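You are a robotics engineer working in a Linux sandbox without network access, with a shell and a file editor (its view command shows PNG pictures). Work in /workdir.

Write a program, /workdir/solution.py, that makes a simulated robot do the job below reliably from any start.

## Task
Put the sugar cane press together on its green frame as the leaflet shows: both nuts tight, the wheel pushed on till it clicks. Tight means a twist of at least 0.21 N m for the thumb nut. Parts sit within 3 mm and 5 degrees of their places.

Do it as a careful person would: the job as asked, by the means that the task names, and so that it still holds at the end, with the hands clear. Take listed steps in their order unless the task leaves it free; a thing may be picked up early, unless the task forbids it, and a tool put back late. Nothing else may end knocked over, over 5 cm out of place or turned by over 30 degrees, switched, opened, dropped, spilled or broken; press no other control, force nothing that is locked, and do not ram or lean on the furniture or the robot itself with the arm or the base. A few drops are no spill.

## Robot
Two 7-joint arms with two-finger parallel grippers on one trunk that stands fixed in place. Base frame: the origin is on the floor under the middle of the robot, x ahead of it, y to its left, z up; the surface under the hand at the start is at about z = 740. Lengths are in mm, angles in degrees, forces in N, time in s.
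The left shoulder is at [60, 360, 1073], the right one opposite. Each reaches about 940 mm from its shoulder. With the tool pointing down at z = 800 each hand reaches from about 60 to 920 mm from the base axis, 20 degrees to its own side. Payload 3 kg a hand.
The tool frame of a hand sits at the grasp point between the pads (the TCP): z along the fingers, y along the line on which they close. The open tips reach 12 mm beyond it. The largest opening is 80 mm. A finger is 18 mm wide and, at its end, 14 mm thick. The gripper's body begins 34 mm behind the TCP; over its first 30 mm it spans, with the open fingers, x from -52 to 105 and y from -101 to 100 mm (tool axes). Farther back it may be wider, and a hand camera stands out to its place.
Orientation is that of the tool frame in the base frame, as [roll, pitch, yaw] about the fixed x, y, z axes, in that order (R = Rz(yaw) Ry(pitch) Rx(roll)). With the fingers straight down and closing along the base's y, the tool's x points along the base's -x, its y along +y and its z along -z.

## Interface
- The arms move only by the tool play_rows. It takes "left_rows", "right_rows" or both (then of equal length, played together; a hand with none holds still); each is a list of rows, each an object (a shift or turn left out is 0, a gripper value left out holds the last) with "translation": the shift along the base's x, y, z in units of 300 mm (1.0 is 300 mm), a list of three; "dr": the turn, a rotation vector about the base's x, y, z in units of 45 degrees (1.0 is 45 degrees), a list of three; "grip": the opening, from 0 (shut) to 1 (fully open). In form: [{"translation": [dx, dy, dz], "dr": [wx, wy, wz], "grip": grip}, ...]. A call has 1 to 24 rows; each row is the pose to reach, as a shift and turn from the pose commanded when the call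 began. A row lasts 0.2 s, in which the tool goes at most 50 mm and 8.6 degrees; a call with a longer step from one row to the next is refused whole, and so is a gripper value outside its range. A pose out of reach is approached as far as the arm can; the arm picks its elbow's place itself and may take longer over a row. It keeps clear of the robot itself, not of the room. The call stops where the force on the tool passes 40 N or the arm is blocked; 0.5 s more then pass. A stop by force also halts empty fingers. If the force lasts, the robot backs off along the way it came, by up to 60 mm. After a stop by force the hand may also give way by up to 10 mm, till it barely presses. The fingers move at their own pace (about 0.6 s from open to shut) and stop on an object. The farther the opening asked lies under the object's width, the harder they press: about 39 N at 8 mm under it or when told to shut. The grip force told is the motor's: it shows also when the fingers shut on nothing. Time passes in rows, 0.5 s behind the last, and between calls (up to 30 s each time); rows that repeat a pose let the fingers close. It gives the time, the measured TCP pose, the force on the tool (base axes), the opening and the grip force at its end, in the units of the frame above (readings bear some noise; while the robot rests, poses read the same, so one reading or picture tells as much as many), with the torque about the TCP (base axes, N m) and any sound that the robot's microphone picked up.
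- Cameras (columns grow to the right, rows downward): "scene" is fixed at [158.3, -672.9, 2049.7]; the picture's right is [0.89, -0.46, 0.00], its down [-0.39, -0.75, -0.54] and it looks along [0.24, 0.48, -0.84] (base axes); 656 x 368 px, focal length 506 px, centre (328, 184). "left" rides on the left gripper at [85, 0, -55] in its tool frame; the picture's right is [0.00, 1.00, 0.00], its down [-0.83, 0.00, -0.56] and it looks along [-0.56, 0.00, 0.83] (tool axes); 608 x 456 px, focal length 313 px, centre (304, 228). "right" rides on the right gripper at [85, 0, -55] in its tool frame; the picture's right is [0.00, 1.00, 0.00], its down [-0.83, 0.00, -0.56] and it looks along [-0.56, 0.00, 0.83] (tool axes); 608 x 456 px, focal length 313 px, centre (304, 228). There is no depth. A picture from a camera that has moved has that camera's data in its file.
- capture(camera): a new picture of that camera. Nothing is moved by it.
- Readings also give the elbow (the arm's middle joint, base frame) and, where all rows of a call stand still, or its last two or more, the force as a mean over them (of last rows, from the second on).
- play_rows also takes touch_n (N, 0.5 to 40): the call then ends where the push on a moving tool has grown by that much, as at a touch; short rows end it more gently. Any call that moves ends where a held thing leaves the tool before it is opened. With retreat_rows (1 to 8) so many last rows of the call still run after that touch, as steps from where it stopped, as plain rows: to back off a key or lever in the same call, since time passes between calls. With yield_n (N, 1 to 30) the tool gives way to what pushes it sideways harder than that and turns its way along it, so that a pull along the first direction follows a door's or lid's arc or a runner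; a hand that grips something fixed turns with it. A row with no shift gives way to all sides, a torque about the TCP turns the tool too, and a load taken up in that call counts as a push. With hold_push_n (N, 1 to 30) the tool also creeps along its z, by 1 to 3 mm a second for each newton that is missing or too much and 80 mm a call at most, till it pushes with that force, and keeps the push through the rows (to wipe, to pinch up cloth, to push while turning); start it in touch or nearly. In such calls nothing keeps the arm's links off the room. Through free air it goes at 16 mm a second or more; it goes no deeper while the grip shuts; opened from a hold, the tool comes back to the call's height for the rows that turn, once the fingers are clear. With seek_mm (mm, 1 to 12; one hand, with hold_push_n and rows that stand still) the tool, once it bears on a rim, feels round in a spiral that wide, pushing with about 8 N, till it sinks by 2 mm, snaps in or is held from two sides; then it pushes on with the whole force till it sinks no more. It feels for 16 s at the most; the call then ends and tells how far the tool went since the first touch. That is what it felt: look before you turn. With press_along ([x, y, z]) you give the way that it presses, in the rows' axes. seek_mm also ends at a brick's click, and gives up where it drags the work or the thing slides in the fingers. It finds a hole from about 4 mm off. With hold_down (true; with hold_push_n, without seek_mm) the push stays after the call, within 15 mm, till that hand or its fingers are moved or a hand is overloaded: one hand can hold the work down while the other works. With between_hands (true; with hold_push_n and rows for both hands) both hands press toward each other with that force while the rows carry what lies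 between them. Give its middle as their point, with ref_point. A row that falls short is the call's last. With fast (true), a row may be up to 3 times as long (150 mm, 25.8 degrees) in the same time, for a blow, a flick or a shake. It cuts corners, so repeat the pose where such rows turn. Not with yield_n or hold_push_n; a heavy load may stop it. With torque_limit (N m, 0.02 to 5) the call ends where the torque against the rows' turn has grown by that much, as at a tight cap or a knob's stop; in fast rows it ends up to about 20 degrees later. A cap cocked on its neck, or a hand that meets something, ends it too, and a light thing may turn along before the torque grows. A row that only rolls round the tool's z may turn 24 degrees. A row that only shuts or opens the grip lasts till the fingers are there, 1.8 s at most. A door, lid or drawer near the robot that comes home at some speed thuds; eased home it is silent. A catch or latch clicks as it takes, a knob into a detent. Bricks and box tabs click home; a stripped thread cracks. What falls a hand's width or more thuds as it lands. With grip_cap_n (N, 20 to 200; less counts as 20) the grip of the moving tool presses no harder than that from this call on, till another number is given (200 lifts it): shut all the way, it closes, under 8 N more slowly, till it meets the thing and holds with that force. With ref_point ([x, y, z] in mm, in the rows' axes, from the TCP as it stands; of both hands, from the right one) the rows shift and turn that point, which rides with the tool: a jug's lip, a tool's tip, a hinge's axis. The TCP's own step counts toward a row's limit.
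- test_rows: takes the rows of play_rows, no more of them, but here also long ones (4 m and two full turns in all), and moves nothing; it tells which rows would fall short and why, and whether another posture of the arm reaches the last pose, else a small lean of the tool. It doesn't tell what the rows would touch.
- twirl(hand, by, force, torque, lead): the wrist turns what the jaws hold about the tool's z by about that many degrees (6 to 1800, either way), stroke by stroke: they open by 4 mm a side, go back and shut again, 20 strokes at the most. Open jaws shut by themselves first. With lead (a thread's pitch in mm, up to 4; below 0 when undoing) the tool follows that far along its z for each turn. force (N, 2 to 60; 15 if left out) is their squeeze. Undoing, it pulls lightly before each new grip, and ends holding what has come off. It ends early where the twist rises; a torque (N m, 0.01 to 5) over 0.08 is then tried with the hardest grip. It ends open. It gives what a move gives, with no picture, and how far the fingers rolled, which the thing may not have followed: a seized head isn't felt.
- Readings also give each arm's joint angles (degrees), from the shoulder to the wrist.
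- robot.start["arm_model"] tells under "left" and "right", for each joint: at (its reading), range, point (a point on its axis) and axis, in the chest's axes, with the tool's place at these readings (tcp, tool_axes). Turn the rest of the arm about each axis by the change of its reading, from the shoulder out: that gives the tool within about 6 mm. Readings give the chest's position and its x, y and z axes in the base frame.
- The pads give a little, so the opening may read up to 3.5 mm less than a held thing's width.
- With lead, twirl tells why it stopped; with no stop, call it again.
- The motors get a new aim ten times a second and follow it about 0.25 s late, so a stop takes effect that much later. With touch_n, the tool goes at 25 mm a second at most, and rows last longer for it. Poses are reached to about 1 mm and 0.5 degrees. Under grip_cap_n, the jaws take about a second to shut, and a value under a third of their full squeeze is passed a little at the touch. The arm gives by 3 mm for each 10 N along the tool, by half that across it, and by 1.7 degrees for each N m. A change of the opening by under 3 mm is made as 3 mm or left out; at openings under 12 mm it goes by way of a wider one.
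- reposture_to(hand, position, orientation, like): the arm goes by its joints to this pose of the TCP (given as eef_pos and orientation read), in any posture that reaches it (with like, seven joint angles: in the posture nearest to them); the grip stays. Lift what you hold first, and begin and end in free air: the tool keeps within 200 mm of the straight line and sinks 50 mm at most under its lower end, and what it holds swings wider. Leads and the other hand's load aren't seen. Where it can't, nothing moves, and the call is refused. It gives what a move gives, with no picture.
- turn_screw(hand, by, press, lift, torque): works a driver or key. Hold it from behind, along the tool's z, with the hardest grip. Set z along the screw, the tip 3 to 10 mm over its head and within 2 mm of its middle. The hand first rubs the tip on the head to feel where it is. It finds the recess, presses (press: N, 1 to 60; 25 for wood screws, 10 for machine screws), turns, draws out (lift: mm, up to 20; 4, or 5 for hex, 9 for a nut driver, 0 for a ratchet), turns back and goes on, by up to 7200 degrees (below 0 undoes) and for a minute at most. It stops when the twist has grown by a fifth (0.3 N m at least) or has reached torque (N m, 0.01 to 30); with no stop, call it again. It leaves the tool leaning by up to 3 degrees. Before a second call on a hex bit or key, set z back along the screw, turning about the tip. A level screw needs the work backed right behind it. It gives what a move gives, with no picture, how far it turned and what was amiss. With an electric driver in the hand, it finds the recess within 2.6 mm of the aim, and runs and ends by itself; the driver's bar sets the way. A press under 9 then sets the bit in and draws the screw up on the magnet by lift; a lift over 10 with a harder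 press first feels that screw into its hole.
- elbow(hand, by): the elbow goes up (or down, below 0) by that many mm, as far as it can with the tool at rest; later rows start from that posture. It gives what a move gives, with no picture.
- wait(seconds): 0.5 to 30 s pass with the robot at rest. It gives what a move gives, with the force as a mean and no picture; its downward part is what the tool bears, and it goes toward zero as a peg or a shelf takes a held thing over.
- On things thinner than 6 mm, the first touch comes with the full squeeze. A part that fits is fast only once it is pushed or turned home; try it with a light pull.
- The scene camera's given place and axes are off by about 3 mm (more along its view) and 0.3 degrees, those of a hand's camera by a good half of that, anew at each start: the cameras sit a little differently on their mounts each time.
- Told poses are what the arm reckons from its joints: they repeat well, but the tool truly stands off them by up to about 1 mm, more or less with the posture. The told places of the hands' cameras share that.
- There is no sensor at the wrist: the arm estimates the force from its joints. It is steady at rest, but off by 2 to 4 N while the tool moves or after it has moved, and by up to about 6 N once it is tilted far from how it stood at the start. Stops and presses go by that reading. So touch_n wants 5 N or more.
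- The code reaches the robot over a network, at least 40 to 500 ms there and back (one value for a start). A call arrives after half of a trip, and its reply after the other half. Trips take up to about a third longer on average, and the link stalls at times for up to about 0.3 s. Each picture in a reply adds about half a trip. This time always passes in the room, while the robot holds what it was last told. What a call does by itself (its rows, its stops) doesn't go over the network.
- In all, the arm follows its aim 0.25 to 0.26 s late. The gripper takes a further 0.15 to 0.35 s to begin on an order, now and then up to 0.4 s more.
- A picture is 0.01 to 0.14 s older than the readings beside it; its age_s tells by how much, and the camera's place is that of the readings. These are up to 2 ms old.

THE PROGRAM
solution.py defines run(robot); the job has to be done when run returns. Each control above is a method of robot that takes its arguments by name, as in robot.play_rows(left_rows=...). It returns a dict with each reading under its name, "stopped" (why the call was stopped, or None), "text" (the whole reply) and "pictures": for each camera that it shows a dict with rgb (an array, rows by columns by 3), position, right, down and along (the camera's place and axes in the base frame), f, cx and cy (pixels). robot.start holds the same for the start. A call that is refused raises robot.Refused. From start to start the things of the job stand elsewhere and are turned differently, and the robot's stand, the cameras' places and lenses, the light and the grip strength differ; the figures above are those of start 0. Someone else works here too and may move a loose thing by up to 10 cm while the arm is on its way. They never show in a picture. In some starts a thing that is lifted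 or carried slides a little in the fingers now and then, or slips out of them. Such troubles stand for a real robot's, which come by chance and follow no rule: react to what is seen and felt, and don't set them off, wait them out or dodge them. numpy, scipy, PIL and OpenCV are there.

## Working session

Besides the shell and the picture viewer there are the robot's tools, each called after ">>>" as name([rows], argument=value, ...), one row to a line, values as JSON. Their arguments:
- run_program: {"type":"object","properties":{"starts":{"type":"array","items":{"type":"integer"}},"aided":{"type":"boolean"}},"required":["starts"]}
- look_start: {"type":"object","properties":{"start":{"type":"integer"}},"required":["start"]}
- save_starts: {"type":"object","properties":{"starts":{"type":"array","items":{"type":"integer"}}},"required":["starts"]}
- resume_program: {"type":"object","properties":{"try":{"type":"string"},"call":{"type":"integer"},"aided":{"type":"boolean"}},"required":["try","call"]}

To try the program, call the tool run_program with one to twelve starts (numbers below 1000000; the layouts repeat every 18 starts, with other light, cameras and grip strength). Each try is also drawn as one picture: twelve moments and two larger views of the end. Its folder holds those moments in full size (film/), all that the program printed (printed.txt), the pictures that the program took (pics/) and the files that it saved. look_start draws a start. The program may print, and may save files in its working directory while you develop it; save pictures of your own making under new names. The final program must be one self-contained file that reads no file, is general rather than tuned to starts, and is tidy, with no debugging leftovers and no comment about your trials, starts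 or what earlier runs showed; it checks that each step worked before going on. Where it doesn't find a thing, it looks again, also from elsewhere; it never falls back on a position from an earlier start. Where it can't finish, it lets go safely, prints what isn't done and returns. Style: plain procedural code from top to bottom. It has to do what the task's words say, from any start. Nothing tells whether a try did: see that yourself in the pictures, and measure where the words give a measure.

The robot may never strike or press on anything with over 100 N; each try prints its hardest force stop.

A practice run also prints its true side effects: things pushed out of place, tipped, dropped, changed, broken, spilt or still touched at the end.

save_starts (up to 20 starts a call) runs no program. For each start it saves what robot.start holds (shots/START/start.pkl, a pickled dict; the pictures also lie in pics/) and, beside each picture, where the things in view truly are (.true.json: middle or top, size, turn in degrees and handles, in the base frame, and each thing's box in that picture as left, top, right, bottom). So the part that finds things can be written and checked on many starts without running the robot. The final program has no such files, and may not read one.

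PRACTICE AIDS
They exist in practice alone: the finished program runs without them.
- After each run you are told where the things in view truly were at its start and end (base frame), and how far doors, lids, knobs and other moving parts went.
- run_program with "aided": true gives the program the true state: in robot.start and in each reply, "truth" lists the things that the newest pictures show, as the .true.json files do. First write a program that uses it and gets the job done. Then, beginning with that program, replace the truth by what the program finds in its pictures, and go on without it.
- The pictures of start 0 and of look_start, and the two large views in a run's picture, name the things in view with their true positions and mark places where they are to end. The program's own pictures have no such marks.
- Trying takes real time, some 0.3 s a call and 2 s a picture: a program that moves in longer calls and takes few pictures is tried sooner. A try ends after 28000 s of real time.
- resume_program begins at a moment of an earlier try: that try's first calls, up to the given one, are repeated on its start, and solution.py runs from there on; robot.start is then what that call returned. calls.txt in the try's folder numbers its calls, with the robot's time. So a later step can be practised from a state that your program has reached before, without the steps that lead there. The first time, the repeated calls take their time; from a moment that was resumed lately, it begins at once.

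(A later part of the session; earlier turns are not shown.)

```bash
cd /workdir && cat src/50_room.py src/55_plan.py
```

```text
# ---------------------------------------------------------------- keeping clear of things

def hand_skin(opening):
    return np.vstack([hull_skin(corners, 7) for corners in block_corners(hand_blocks(opening))])


def room_of(cell, things, arms=()):
    """What has to be kept clear of: points on these things, on these arms and on both arms' pedestals."""
    ball = hull_skin(box(BOTH, BOTH, BOTH), 0.4)
    points = [apply(pose, model["skin"]) for model, pose in models_of(things)]
    points += [lathe([(95, -h) for h in range(130, 340, 30)], at=arm["points"][1]) for arm in cell["arms"].values()]
    for arm in arms:
        centres, radii = arm_balls(arm, arm["posture"][None])
        points += [centre + radius * unit(ball) for centre, radius in zip(centres[0], radii)]
        points.append(apply(arm["now"], hand_skin(arm["opening"])))
    points = np.vstack(points)
    return dict(points=points, tree=cKDTree(points), table=cell["table"])


def wall_gaps(room, points):
    """How far points are from the table's top, the wall behind it and the railing at its right end."""
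    table = room["table"]
    return np.min([points[..., 2] - table["z"], table["high"][0] - points[..., 0], points[..., 1] - table["low"][1]], axis=0)


def hand_gaps(room, blocks, tools, most):
    corners = np.vstack(block_corners(blocks))
    to_walls = [wall_gaps(room, apply(tool, corners)).min() for tool in tools]
    return np.minimum(to_walls, block_gaps(blocks, tools, room["points"], most))


def arm_gaps(room, arm, postures):
    centres, radii = arm_balls(arm, postures)
    return (np.minimum(room["tree"].query(centres, distance_upper_bound=150)[0], wall_gaps(room, centres)) - radii).min(1)


def other_arm(cell, arm):
    return cell["arms"][HANDS[arm["hand"] == HANDS[0]]]


def at_home(arm):
    return dict(arm, posture=arm["home"], now=arm_chain(arm, arm["home"][None])[2][0], opening=80)


def postures_for(room, arm, tools):
    """For each tool pose, the easiest posture that keeps the arm clear, and its cost (infinite where there is none)."""
    seeds = [(0, 0, 0, 110, bend, 70, roll) for bend in (0, 70, -70) for roll in (-130, -45, 40)]
    seeds = np.array(seeds if (tools[:, 2, 2] > -0.8).any() else seeds[:3], float)
    postures, reached = solve_arm(arm, np.repeat(tools, len(seeds), 0), np.tile(seeds, (len(tools), 1)))
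    costs = posture_costs(room, arm, postures, reached).reshape(len(tools), -1)
    return postures.reshape(len(tools), -1, 7)[np.arange(len(tools)), costs.argmin(1)], costs.min(1)


def posture_costs(room, arm, postures, reached):
    gaps = arm_gaps(room, arm, postures)
    return np.where(reached & (gaps > 3), strain(arm, postures)[0] + 15 / gaps.clip(3, 60), np.inf)


def route(cell, arm, goal):
    """Postures by which the arm gets to this one without coming near anything; none if there is no such way."""
    room = room_of(cell, [thing for thing in cell["things"] if thing is not arm["load"]], [other_arm(cell, arm)])
    begin, blocks = arm["posture"], hand_blocks(arm["opening"])
    if arm["load"]:
        blocks += part_blocks(KINDS[arm["load"]["kind"]]["model"], arm["hold"])
        postures = low_route(cell, arm, goal, room, blocks)
        if postures:
            return postures
    if leg_cost(room, arm, blocks, begin, goal) < 2.5 + np.abs(goal - begin).max() / 40:
        return [goal]
    firsts = [(0, [begin])] + [(leg_cost(room, arm, blocks, begin, posture), [begin, posture]) for posture in raised(arm, begin)]
    lasts = [(0, [goal])] + [(leg_cost(room, arm, blocks, posture, goal), [posture, goal]) for posture in raised(arm, goal)]
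    way = joined(room, arm, blocks, firsts, lasts)[1]
    scatter = np.random.default_rng(0).normal(size=(80, 7)) * np.linspace(10, 35, 80)[:, None]
    for detour in [arm["home"], *((begin + goal) / 2 + scatter).clip(arm["low"] + 8, arm["high"] - 8)]:
        way = way or joined(room, arm, blocks, [joined(room, arm, blocks, firsts, [(0, [detour])])], lasts)[1]
    return way[1:]


def leg_cost(room, arm, blocks, begin, end):
    """What it costs to go straight from one posture to another: the more, the nearer it comes to things."""
    postures = np.linspace(begin, end, 3 + int(np.abs(end - begin).max() / 4))
    gaps = np.minimum(hand_gaps(room, blocks, arm_chain(arm, postures)[2], 35), arm_gaps(room, arm, postures))
    wanted = np.minimum(np.minimum(gaps[0] + 6 * np.arange(len(gaps)), gaps[-1] + 6 * np.arange(len(gaps))[::-1]), 35)
    if gaps.min() < min(8, gaps[0] - 1, gaps[-1] - 1):
        return np.inf
    return 1 + len(gaps) / 10 + (wanted - gaps).clip(0).max() / 3


def raised(arm, posture):
    """Postures that have the tool higher up than this one."""
    tools = np.array([shift(*rise) for rise in (80 * Z, 180 * Z, 300 * Z, 180 * Z + 150 * X)]) @ arm_chain(arm, posture[None])[2][0]
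    postures, reached = solve_arm(arm, tools, np.tile(posture, (len(tools), 1)), relax=100)
    return postures[reached]


def joined(room, arm, blocks, firsts, lasts):
    """The cheapest way that is one of the first ways and then one of the last. A way is (cost, postures)."""
    best = np.inf, []
    for (before, first), (after, last) in itertools.product(firsts, lasts):
        if before + after + 1 < best[0]:
            best = min(best, (before + leg_cost(room, arm, blocks, first[-1], last[0]) + after, first + last), key=lambda way: way[0])
    return best


def whole_turn(arm, goal):
    """The turn vector that takes the tool to its pose in this posture, the way round that the joints go."""
    tools = arm_chain(arm, np.linspace(arm["posture"], goal, 12))[2]
    spin = turn_vector(tools[-1] @ inverse(arm["now"]))
    same_way = spin @ sum(turn_vector(after @ inverse(before)) for before, after in zip(tools, tools[1:])) >= 0
    return spin if same_way or np.linalg.norm(spin) < 60 else spin - 360 * unit(spin)


def marks_between(one, other, spacing):
    return np.linspace(one, other, 2 + int(np.linalg.norm(other - one) / spacing))


def tools_at(carry, marks):
    """The tool's poses at marks of a carry. A mark is the place of the load's middle and the degrees turned so far."""
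    return np.array([shift(*mark[:3]) @ turn(*mark[3] * carry["axis"]) @ carry["tool"] for mark in marks])


def lowest_at(carry, angle):
    """How far the load reaches below its middle when it has turned so far."""
    return -(carry["corners"] @ turn(*angle * carry["axis"])[2, :3]).min()


def fall_risk(carry, one, other):
    """A measure of the harm that a fall could do on this leg: it grows with the height, and over things or the table's edge."""
    marks, table = marks_between(one, other, 25), carry["table"]
    heights = marks[:, 2] - table["z"] - np.linspace(lowest_at(carry, one[3]), lowest_at(carry, other[3]), len(marks))
    below = marks[:, None, :3] + carry["shadow"]
    crowded = ((ground(table, below) > table["z"] + 5) | (below[..., 0] < table["low"][0] + 20)).mean(1)
    return np.linalg.norm(other - one) * np.mean((1 + (heights / 50) ** 2) * (1 + 4 * crowded))


def low_route(cell, arm, goal, room, blocks):
    """Postures that carry the load low and over the bare table, and raise it only where it has to go up; none if it can't be done."""
    model, held = KINDS[arm["load"]["kind"]]["model"], arm["now"] @ arm["hold"]
    spin, middle = whole_turn(arm, goal), apply(held, model["middle"])
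    begin, end = np.r_[middle, 0], np.r_[apply(arm_chain(arm, goal[None])[2][0] @ arm["hold"], model["middle"]), np.linalg.norm(spin)]
    carry = dict(axis=unit(spin), tool=shift(*-middle) @ arm["now"], corners=apply(held, model["corners"]) - middle,
                 shadow=lathe([(0.4 * model["radius"], 0), (model["radius"] + 20, 0)], sides=8),
                 table=with_relief(cell["table"], [thing for thing in cell["things"] if thing is not arm["load"]]))
    steps, paths, risks, clear = (0, 60, -60, 110, -110, 160, -160, 220, -220, 290, -290), [], {}, {}
    for via, height, angle in itertools.product([begin[:3], *end[:3] + box(steps, steps, (0,))], (25, 45, 65, 85, 120, 160, 205), (0, end[3])):
        first, second = (cell["table"]["z"] + height + lowest_at(carry, turned) for turned in (0, angle))
        path = [(*begin,), (*begin[:2], first, 0), (*via[:2], second, angle), (*via[:2], *end[2:]), (*end,)]
        paths.append(list(zip(path, path[1:])))
    for leg in {leg for path in paths for leg in path}:
        risks[leg] = fall_risk(carry, *np.array(leg))
    at_ends = (hand_gaps(room, blocks, tools_at(carry, [begin, end]), 13) - 1).clip(None, 12)
    for path in sorted(paths, key=lambda path: sum(risks[leg] for leg in path)):
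        for k in (3, 0, 2, 1):
            if path[k] not in clear and all(clear.get(leg, True) for leg in path):
                marks = marks_between(*np.array(path[k]), 14)
                needs = np.minimum(*(gap + (np.linalg.norm(marks - mark, axis=1) - 60).clip(0) / 8 for gap, mark in zip(at_ends, (begin, end))))
                clear[path[k]] = all(hand_gaps(room, blocks, tools_at(carry, [mark]), 13)[0] >= min(need, 12) for mark, need in zip(marks, needs))
        postures = all(clear.get(leg) for leg in path) and postures_along(room, arm, goal, carry, np.array(path))
        if postures:
            return postures
    return []


def postures_along(room, arm, goal, carry, legs):
    """Postures at short steps along the legs of a carry, if the arm can go through them smoothly and keep clear."""
    marks = np.vstack([legs[0, 0], *(marks_between(one * (1, 1, 1, 2), other * (1, 1, 1, 2), 110)[1:] / (1, 1, 1, 2)
                                     for one, other in legs if np.linalg.norm(other - one) > 6)])
    gone = np.cumsum(np.r_[0, np.linalg.norm(np.diff(marks, axis=0) * (1, 1, 1, 6), axis=1)])
    postures = arm["posture"] + gone[:, None] / max(gone[-1], 1) * (goal - arm["posture"])
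    for _ in range(3):
        postures, reached = solve_arm(arm, tools_at(carry, marks), postures, 15, 0)
        postures[0], postures[-1] = arm["posture"], goal
        if not reached[1:-1].all() or arm_gaps(room, arm, postures)[1:-1].min(initial=99) < 10:
            break
        middles, halfway = (marks[1:] + marks[:-1]) / 2, (postures[1:] + postures[:-1]) / 2
        astray = np.flatnonzero([apart(tool, due)[0] > 7 for tool, due in zip(arm_chain(arm, halfway)[2], tools_at(carry, middles))])
        if not len(astray):
            return list(postures[1:]) or [goal]
        marks, postures = np.insert(marks, astray + 1, middles[astray], 0), np.insert(postures, astray + 1, halfway[astray], 0)
    return []


# ---------------------------------------------------------------- choosing hands, grips and postures

BACK_OFFS = (110, 50)
LIFT = [35 * Z]
AWKWARD = 7.5


def stations(cell, thing, places, stops, ways):
    """The ways in which a hand can hold the thing at one of these places (pose, cost), by one of these grips.
    Open, it comes or leaves along its fingers; shut, it comes or leaves by the stops, which are shifts in the base frame."""
    what, others = KINDS[thing["kind"]], [other for other in cell["things"] if other is not thing]
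    room, offers, around = room_of(cell, others), [], []
    lifts = [shift(*lift) for leg in zip(stops, [*stops[1:], 0.1 * stops[-1]]) for lift in marks_between(*leg, 30)]
    for place, _ in places:
        near = room["tree"].query_ball_point(place[:3, 3], what["model"]["radius"] + 220)
        around.append(dict(room, points=room["points"][near]))
    for grip in {grip["number"]: grip for grip in ways}.values():
        shut, opened = hand_blocks(grip["width"]), [hand_blocks(opening) for opening, _ in grip["openings"]]
        for ((place, cost), near), same in itertools.product(zip(places, around), what["alike"]):
            tool = place @ same @ grip["pose"]
            if tool[2, 2] > 0.1 or hand_gaps(near, opened[-1], [tool], 1)[0] < 0.5:
                continue
            gap = hand_gaps(near, shut, lifts @ tool, 10).min()
            path, best = [tool @ shift(z=-back) for back in (0, 20, 50)], (np.inf, 0)
            for blocks, (opening, own_gap) in zip(opened, grip["openings"]):
                if gap > 0.5 and 3 / own_gap + 4 / gap < best[0]:
                    least = min(gap, hand_gaps(near, blocks, path, 10).min())
                    best = min(best, (3 / own_gap + 4 / least if least > 0.5 else np.inf, opening))
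            if best[0] < np.inf:
                roomy = hand_gaps(near, opened[0], [tool @ shift(z=-back) for back in (70, 90, 110)], 5).min() > 3
                offers += [dict(thing=thing, grip=grip, place=place, same=same, tool=tool, opening=best[1], back=back,
                                cost=cost + grip["cost"] / 2 + best[0] + 50 / back) for back in BACK_OFFS[not roomy:]]
    offers = sorted(offers, key=lambda offer: offer["cost"])[:500]
    return [station for arm in cell["arms"].values()
            for station in reachable(room_of(cell, others, [at_home(other_arm(cell, arm))]), arm, offers, stops[0])]


def reachable(room, arm, offers, lift):
    """Those of the offers that this arm can reach, with its postures when backed off and when lifted."""
    if not offers:
        return []
    tools = np.array([offer["tool"] for offer in offers])
    postures, costs = postures_for(room, arm, tools)
    costs += (-arm["side"] * tools[:, 1, 3]).clip(0) / 250
    backs = np.array([shift(z=-offer["back"]) for offer in offers])
    ends = [solve_arm(arm, moved, postures, 12, 100) for moved in (tools @ backs, shift(*lift) @ tools)]
    costs += sum(posture_costs(room, arm, *end) for end in ends) / 4
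    costs += [2 * arm["failures"].count((offer["thing"]["kind"], offer["grip"]["number"])) for offer in offers]
    return [dict(offer, arm=arm, cost=offer["cost"] + cost, backed=backed, lifted=lifted)
            for offer, cost, backed, lifted in zip(offers, costs, ends[0][0], ends[1][0]) if cost < np.inf]


def pick_stations(cell, thing):
    """The ways to pick the thing up. If it is hemmed in, it may be taken askew: it turns with the closing jaws."""
    what = KINDS[thing["kind"]]
    found = stations(cell, thing, [(thing["pose"], 0)], LIFT, what["grips"] + what["spare"] * thing["fallen"])
    if what["skews"] and min([station["cost"] for station in found], default=np.inf) > AWKWARD:
        found += stations(cell, thing, [(thing["pose"] @ skew, cost) for skew, cost in what["skews"]], LIFT, what["grips"])
    return found


def seat_stations(cell, thing, seat, ways=None):
    what, seat = KINDS[thing["kind"]], cell["frame"]["pose"] @ seat
    return stations(cell, thing, [(seat @ let, cost) for let, cost in what["lets"]], what["stops"] @ seat[:3, :3].T,
                    [grip for grip in ways or what["grips"] if grip["seats"]])


def cheapest(found):
    """The cheapest station for each hand and grip, the best first."""
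    best = {}
    for station in sorted(found, key=lambda station: station["cost"]):
        best.setdefault((station["arm"]["hand"], station["grip"]["number"]), station)
    return best


def best_plan(plans):
    return min(filter(None, plans), key=lambda plan: plan["cost"], default=None)


def direct_plan(picks, puts):
    """The best pick and put by the same hand and grip, if there is one."""
    puts = cheapest(puts)
    pairs = [(pick, puts[key]) for key, pick in cheapest(picks).items() if key in puts]
    return best_plan(dict(pick=pick, put=put, cost=pick["cost"] + put["cost"] + np.abs(pick["lifted"] - put["lifted"])[2:6].sum() / 150)
                     for pick, put in pairs)


def handover_plan(cell, picks, puts):
    """The best pick by one hand and put by the other, with the way in which they meet, if there is one."""
    pairs = [(pick, put) for pick in cheapest(picks).values() for put in cheapest(puts).values() if pick["arm"] is not put["arm"]]
    plans = []
    for pick, put in sorted(pairs, key=lambda pair: pair[0]["cost"] + pair[1]["cost"])[:150]:
        giver = np.vstack([hand_skin(opening) for opening in (pick["grip"]["width"], pick["opening"])])
        for same in KINDS[pick["thing"]["kind"]]["alike"]:
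            between = inverse(pick["grip"]["pose"]) @ inverse(pick["same"]) @ same @ put["grip"]["pose"]
            path = [between @ shift(z=-back) for back in (0, 25, 60)] + [shift(z=back) @ between for back in (25, 60)]
            gap = block_gaps(hand_blocks(put["grip"]["openings"][0][0]), path, giver, 15).min()
            meeting = gap > 3 and meeting_for(cell, pick, put["arm"], between)
            if meeting:
                plans.append(dict(pick=pick, put=put, meeting=meeting, cost=pick["cost"] + put["cost"] + meeting["cost"] + 12 / gap + 4))
        if len(plans) >= 4:
            break
    return best_plan(plans)


def meeting_for(cell, pick, taker, between):
    """Where two hands can meet, as low as may be, if the taker's tool stands like this to the giver's."""
    thing, giver = pick["thing"], pick["arm"]
    left, right = (Z, between[:3, 2])[::giver["side"]]
    across = unit(right - left + 1e-3 * X)
    up = unit(np.cross(np.cross(across, -left - right + 1e-3 * (X + Y)), across))
    level = np.eye(4)
    level[:3, :3] = np.cross(across, up), across, up
    spots = apply(cell["frame"]["pose"], box((-160, -20, 120), (-320, -210, 0, 210, 320), (130, 200, 270, 340)))
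    gives = np.array([shift(*spot) @ turn(*angles) @ level for spot in spots for angles in box((0, 30, -30), (0, -35), (0,))])
    room = room_of(cell, [other for other in cell["things"] if other is not thing])
    blocks = [(tool @ shift(z=-back) @ pose, half) for tool in (np.eye(4), between) for back in (0, 90) for pose, half in hand_blocks(50)[4:]]
    gives = gives[hand_gaps(room, blocks + part_blocks(KINDS[thing["kind"]]["model"], inverse(pick["grip"]["pose"])), gives, 30) > 25]
    if not len(gives):
        return None
    (give, give_costs), (take, take_costs) = postures_for(room, giver, gives), postures_for(room, taker, gives @ between)
    (ones, radii), (others, _) = arm_balls(giver, give), arm_balls(taker, take)
    gaps = (np.linalg.norm(ones[:, :, None] - others[:, None], axis=3) - radii - radii[:, None]).min((1, 2))
    backed, reached = solve_arm(taker, gives @ between @ shift(z=-BACK_OFFS[0]), take, 12, 100)
    detours = np.linalg.norm(gives[:, :2, 3] - thing["pose"][:2, 3], axis=1) / 250 + (gives[:, 2, 3] - cell["table"]["z"]) / 50
    costs = give_costs + take_costs + posture_costs(room, taker, backed, reached) / 4 + 60 / gaps.clip(25) + detours
    k = np.where(gaps > 25, costs, np.inf).argmin()
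    return dict(cost=costs[k], give=give[k], backed=backed[k], between=between) if gaps[k] > 25 and costs[k] < np.inf else None


def free_places(cell, thing, rest):
    """Places on the table, away from the press, where the thing could be put down lying like this: (pose, cost)."""
    what, frame = KINDS[thing["kind"]], cell["frame"]["pose"]
    if "roller" in thing["kind"]:
        return []
    flat = cKDTree(room_of(cell, [other for other in cell["things"] if other is not thing])["points"][:, :2])
    local = box(np.arange(-220, 260, 15), np.arange(-480, 530, 15), (0,))
    spots, span = apply(frame, local), np.linalg.norm(apply(rest, what["model"]["corners"])[:, :2], axis=1).max()
    free = np.minimum(flat.query(spots[:, :2])[0], spots[:, 0] - cell["table"]["low"][0] - 15) - span
    costs = 40 / free.clip(8, 70) + np.linalg.norm(spots - thing["pose"][:3, 3], axis=1) / 400
    costs[(free < 8) | ((np.abs(local[:, 1] - 10) < 190) & (local[:, 0] > -140))] = np.inf
    places = []
    while len(places) < 24 and costs.min() < np.inf:
        spot = spots[costs.argmin()]
        places += [(shift(*spot) @ turn(z=yaw) @ rest, costs.min()) for yaw in range(0, 360 // min(len(what["alike"]), 2), 45)]
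        costs[np.linalg.norm(spots - spot, axis=1) < 130] = np.inf
    return places


def lies_for(thing):
    """The ways in which the thing may be put down: as it usually lies; the guard on either face or its edge;
    a small fallen part also on its side or its head."""
    what = KINDS[thing["kind"]]
    if thing["fallen"] and what["model"]["radius"] < 40:
        return what["falls"]
    return what["rests"][:3 if thing["kind"] == "guard" else 1]


def park_plan(cell, thing, lies=4):
    """The best way to put the thing down elsewhere, so that it can be taken from there when its turn comes.
    So many of the ways in which it can lie are tried."""
    picks = list(cheapest(pick_stations(cell, thing)).values())[:40 if thing["fallen"] else 8]
    later, seat = at_its_turn(cell, thing)
    puts = cheapest(seat_stations(later, thing, seat))
    ways, later_ways = [pick["grip"] for pick in picks], [put["grip"] for put in list(puts.values())[:4]]
    for rest in lies_for(thing)[:lies] if picks else []:
        places = free_places(cell, thing, rest)
        onward = [s for s in stations(later, thing, places, LIFT, later_ways) if (s["arm"]["hand"], s["grip"]["number"]) in puts]
        onward = onward or [dict(s, cost=s["cost"] + 6) for s in stations(later, thing, places, LIFT, ways)]
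        places = [(place, cost + min(s["cost"] for s in onward if s["place"] is place))
                  for place, cost in places if any(s["place"] is place for s in onward)]
        plan = direct_plan(picks, stations(cell, thing, places, LIFT, ways))
        if plan:
            return dict(plan, aside=True)
    return None


def at_its_turn(cell, thing):
    """The cell as it will be when this part's turn comes, and the part's seat."""
    earlier = STEPS[:PARTS.index(thing["kind"])]
    things = [other for other in cell["things"] if other is thing or other["kind"] not in dict(earlier)]
    things += [dict(kind=name, pose=cell["frame"]["pose"] @ seat) for name, seat in earlier]
    return dict(cell, things=things), dict(STEPS)[thing["kind"]]


def seat_plan(cell, things, seat):
    """The best way to get one of these like things into the seat."""
    picks, puts = [pick for thing in things for pick in pick_stations(cell, thing)], seat_stations(cell, things[0], seat)
    return direct_plan(picks, puts) or handover_plan(cell, picks, puts)


def lies_badly(cell, thing):
    """Whether a part lies in the way of the work, or will be hard to get at when its turn comes."""
    x, y, _ = apply(inverse(cell["frame"]["pose"]) @ thing["pose"], KINDS[thing["kind"]]["model"]["skin"]).T
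    if ((np.abs(x + 33) < 80) & (np.abs(y) < 70)).any():
        return True
    later, seat = at_its_turn(cell, thing)
    plan = seat_plan(later, [thing], seat)
    return not plan or plan["pick"]["cost"] > AWKWARD or ("meeting" in plan and thing["kind"] != "guard")


def held_plan(cell, arm, seat=None):
    """The best way to seat the part as the hand now holds it or, without a seat, to put it down."""
    thing, ways = arm["load"], [dict(arm["grip"], pose=inverse(arm["hold"]))]
    if seat is None:
        places = [place for rest in lies_for(thing) for place in free_places(cell, thing, rest)]
        puts = stations(cell, thing, places + [(thing["came_from"], 10 * thing["fallen"])], LIFT, ways)
    else:
        puts = seat_stations(cell, thing, seat, ways)
    return best_plan(put for put in puts if put["arm"] is arm)
```

```bash
cd /workdir && cat src/60_moves.py src/65_look.py
```

```text
# ---------------------------------------------------------------- moving the robot

class Setback(Exception):
    """A step went wrong: the robot has to look again and make a new plan."""


def told_pose(reply, hand):
    pose = shift(*reply[hand + "_eef_pos"])
    pose[:3, :3] = Rotation.from_euler("xyz", reply[hand + "_orientation"], degrees=True).as_matrix()
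    return pose


def command(cell, arm, control, **arguments):
    """Calls one of the robot's controls and notes the arm's readings. Losing a load is a setback."""
    try:
        reply = getattr(cell["robot"], control)(**arguments)
    except cell["robot"].Refused as refusal:
        raise Setback(f"the robot refused a move: {refusal}")
    LOGCALL(cell, arm, control, arguments, reply)  #dbg
    hand = arm["hand"]
    cell["clicks"] += any(sound in reply["text"] for sound in ("snap", "click"))
    arm.update(posture=np.array(reply[hand + "_joint angles"]), opening=reply[hand + "_gripper_width"], now=told_pose(reply, hand))
    if arm["load"]:
        arm["load"]["pose"] = arm["now"] @ arm["hold"]
    for holder in cell["arms"].values():
        if holder["load"] and reply[holder["hand"] + "_gripper_width"] < 1:
            lose_load(cell, holder)
    if arm["load"] and "left the" in (reply["stopped"] or ""):
        lose_load(cell, arm)
    return reply


def lose_load(cell, arm):
    thing, arm["load"] = arm["load"], None
    LOGLOST(cell, arm, thing)  #dbg
    cell["fallen"].add(thing["kind"])
    lose(cell, thing, "is out of the fingers")


def lose(cell, thing, how):
    """Notes that a part has to be looked for, which is a setback."""
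    forget(cell, thing)
    cell["lost"] = thing
    raise Setback(f"the {thing['kind']} {how}")


def forget(cell, thing):
    cell["things"] = [other for other in cell["things"] if other is not thing]


def slide(cell, arm, goal, step=20.0, **options):
    """Moves the tool straight to the goal, by about so many mm a row, easing in and out. Gives why it stopped short, if it did."""
    way, spin = goal[:3, 3] - arm["now"][:3, 3], turn_vector(goal @ inverse(arm["now"]))
    count = min(24, int(max(np.linalg.norm(way) / step, np.linalg.norm(spin) / 4)) + 1)
    rows = [dict(translation=list(way * part / 300), dr=list(spin * part / 45))
            for part in np.sin(np.linspace(0, np.pi / 2, count + 1)[1:]) ** 2]
    stopped = command(cell, arm, "play_rows", **{arm["hand"] + "_rows": rows}, **options)["stopped"]
    if not stopped and "yield_n" not in options:
        arm["now"] = goal
    return stopped


def creep(cell, arm, goal, step=5.0, touch=7.0):
    """Slides to the goal through what should be free air. At a touch it goes back, which is a setback."""
    begin = arm["now"]
    if slide(cell, arm, goal, step, touch_n=touch) and apart(arm["now"], goal)[0] > 1.5:
        LOG("touched", apply(inverse(goal), arm["now"][:3, 3]))  #dbg
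        slide(cell, arm, begin)
        raise Setback("the hand touched something on its way")


def set_jaws(cell, arm, opening):
    command(cell, arm, "play_rows", **{arm["hand"] + "_rows": [dict(grip=float(np.clip(opening / 80, 0, 1)))]})


def swing(cell, arm, posture, halvings=2):
    """Takes the arm to the posture by its joints."""
    tool = arm_chain(arm, posture[None])[2][0]
    angles = Rotation.from_matrix(tool[:3, :3]).as_euler("xyz", degrees=True)
    load = arm["load"]
    try:
        reply = command(cell, arm, "reposture_to", hand=arm["hand"], position=list(tool[:3, 3]), orientation=list(angles), like=list(posture))
    except Setback:
        if not halvings or arm["load"] is not load:
            raise
        for part in ((arm["posture"] + posture) / 2, posture):
            swing(cell, arm, part, halvings - 1)
        return
    if reply["stopped"]:
        raise Setback(f"the arm was stopped: {reply['stopped']}")


def travel(cell, arm, goal):
    """Takes the arm to the posture by a way that is clear; if there is none from here, from higher up."""
    if np.abs(goal - arm["posture"]).max() > 2:
        postures = route(cell, arm, goal)
        if not postures and arm["now"][2, 3] < cell["table"]["z"] + 300:
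            creep(cell, arm, shift(z=100) @ arm["now"])
            postures = route(cell, arm, goal)
        if not postures:
            raise Setback("there is no clear way for the arm")
        for posture in postures:
            swing(cell, arm, posture)


def make_way_for(cell, arm):
    idle = other_arm(cell, arm)
    travel(cell, idle, idle["home"])


# ---------------------------------------------------------------- looking at the table

# Things that are told from one another by one search, in the order in which they are looked for.
LOOK_ALIKES = [["leaflet"], ["wheel", "guard"], ["top plate"], ["pan", "strainer"], ["plain roller", "drive roller"],
               ["rest", "stand"], ["bronze bearing", "nut"], ["nylon bearing"]]


def look(cell, arm):
    view = make_view(cell["robot"].capture(camera=arm["hand"])["pictures"][arm["hand"]], arm["opening"], arm["mount_error"])
    arm["now"] = view["tool"]
    LOGLOOK(cell, arm, view)  #dbg
    return view


def look_down(cell, arm, x, y, distance, lean=0.0, yaw=0.0):
    """A view of this spot of the table, from so far off, leaning toward the robot; none if the arm can't get there."""
    spot = np.array([x, y, cell["table"]["z"]])
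    cameras = [turn(z=yaw + other) @ turn(y=34.2 - lean - more) @ DOWN @ MOUNT for more in (0, 15, 30) for other in (0, 40, -40)]
    tools = np.array([shift(*spot - camera[:3, 3]) @ camera @ shift(z=-distance) @ inverse(MOUNT) for camera in cameras])
    room = room_of(cell, cell["things"], [at_home(other_arm(cell, arm))])
    postures, costs = postures_for(room, arm, tools)
    costs += np.where(hand_gaps(room, hand_blocks(80), tools, 30) < 25, np.inf, np.arange(len(tools)) / 2)
    if costs.min() == np.inf:
        return []
    make_way_for(cell, arm)
    travel(cell, arm, postures[costs.argmin()])
    if arm["opening"] < 75:
        set_jaws(cell, arm, 80)
    return [look(cell, arm)]


def fit_best(model, pose, guesses, views, freedom, reaches, others=(), pivot=None):
    """The best fit from these guesses of how far the pose is off; the first of them is favoured a little."""
    fits = [fit(model, pose, views, freedom, reaches, others, pivot, guess) for guess in guesses]
    return fits[np.argmax([share + 0.03 * (k == 0) for k, (_, share) in enumerate(fits)])]


def neighbours(cell, thing):
    return models_of(other for other in cell["things"] if other is not thing)


def find_again(cell, thing, views):
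    """Sets a lying thing's pose by these views. Tells whether it is still there."""
    what = KINDS[thing["kind"]]
    guesses = [shift(*off) for off in (0 * X, 4 * X, -4 * X, 4 * Y, -4 * Y)]
    freedom = np.maximum(lying_freedom(max(what["play"], 3 * thing["fallen"]), 5), (0, 0, 1.5, 0, 0, 0))
    pose, share = fit_best(what["model"], thing["pose"], guesses, views, freedom, (8, 5, 3, 2, 1.5), neighbours(cell, thing))
    LOGFIT(cell, "again", thing, pose, share, views[-1])  #dbg
    if share > 0.3:
        thing["pose"] = pose
    return share > 0.3


def missing(cell, names):
    """The names, each as often as a thing of that kind is not known."""
    return [name for name in sorted(set(names))
            for _ in range(max(PARTS.count(name), 1) - sum(thing["kind"] == name for thing in cell["things"]))]


def take_stock(cell, views, least_merit=0.3):
    """Forgets the loose things that the views show to be gone, and looks in the views for all that isn't known."""
    for thing in loose_things(cell, ["rest", "stand", *PARTS]):
        model, others = KINDS[thing["kind"]]["model"], neighbours(cell, thing)
        clear = [view for view in views if sight(model, thing["pose"], view, others) > 0.6]
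        if clear and not find_again(cell, thing, clear):
            forget(cell, thing)
    for name in missing(cell, cell["fallen"]):
        LOGRUMMAGE(cell, name, views)  #dbg
        cell["things"] += rummage(name, views, cell["things"], cell["table"], cell["lost"]["pose"][:3, 3], least_merit)
        LOGFOUND(cell, name, views)  #dbg
    for group in LOOK_ALIKES:
        names = missing(cell, set(group) - cell["fallen"])
        if names:
            found = search(names, views, cell["things"], cell["table"])  #dbg
            for thing in found: LOGFIT(cell, "found", thing, thing["pose"], thing["merit"], None)  #dbg
            cell["things"] += found; continue  #dbg
            cell["things"] += search(names, views, cell["things"], cell["table"])


def loose_things(cell, names):
    held = [id(arm["load"]) for arm in cell["arms"].values()]
    return [thing for thing in cell["things"] if thing["kind"] in names and not thing["seated"] and id(thing) not in held]


def arms_in_turn(cell):
    """The arm that is out, then the other."""
    return sorted(cell["arms"].values(), key=lambda arm: -np.abs(arm["posture"] - arm["home"]).max())


def views_of_table(cell, x, y, distance):
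    """Views of the table's far and near part on either side, centred so far from the frame."""
    frame = cell["frame"]["pose"]
    return [view for arm in arms_in_turn(cell) for ahead, lean in ((x + 230, 20), (x, 0))
            for view in look_down(cell, arm, frame[0, 3] + ahead, frame[1, 3] + arm["side"] * y, distance, lean)]


def views_about(cell, spot, distance):
    """Views of a spot from above, from the front and from either side, each by the arm of the side that it is taken from."""
    slants = [(0, 0, 0), (30, -50, 140), (30, 50, -140), (35, 0, 0)]
    return [view for arm in arms_in_turn(cell) for lean, yaw, aside in slants if (spot[1] + aside > 0) == (arm["side"] > 0)
            for view in look_down(cell, arm, spot[0], spot[1], distance, lean, yaw)]


def set_frame(cell, pose):
    cell["frame"]["pose"] = pose
    cell["table"] = dict(z=pose[2, 3], low=pose[:2, 3] + (-265, -603), high=pose[:2, 3] + (445, 605))


def survey(cell):
    """Finds the frame, and then the things on the table about it."""
    for x, y in ((560, 0), (480, -120), (620, 100)):
        views = look_down(cell, cell["arms"]["right"], x, y, 540, 10)
        found = search(["frame"], views, [], dict(cell["table"], low=(200, -350), high=(900, 350)))
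        if found:
            break
    else:
        raise Setback("the green frame is not to be seen")
    cell["frame"] = dict(found[0], seated=True)
    cell.update(things=[cell["frame"]], lost=dict(cell["frame"], kind=None))
    set_frame(cell, found[0]["pose"])
    views += views_of_table(cell, -40, 245, 430)
    set_frame(cell, fit(KINDS["frame"]["model"], found[0]["pose"], views, np.array([8, 8, 8, 0.1, 0.1, 3]))[0])
    take_stock(cell, views)


def look_for(cell, name, attempt):
    """Looks for a part: about the spot where the last was lost, then over the table, from other places at each attempt."""
    views = views_about(cell, cell["lost"]["pose"][:3, 3], (370, 430, 330)[attempt % 3])
    take_stock(cell, views, 0.5)
    if missing(cell, [name]):
        x, y, distance = ((-40, 245, 430), (-110, 120, 340), (-80, 380, 360), (20, 60, 380))[attempt % 4]
        take_stock(cell, views + views_of_table(cell, x, y, distance))
    cell["fallen"].update(missing(cell, [name]))
    cell["lost"] = dict(cell["lost"], kind=None)
```

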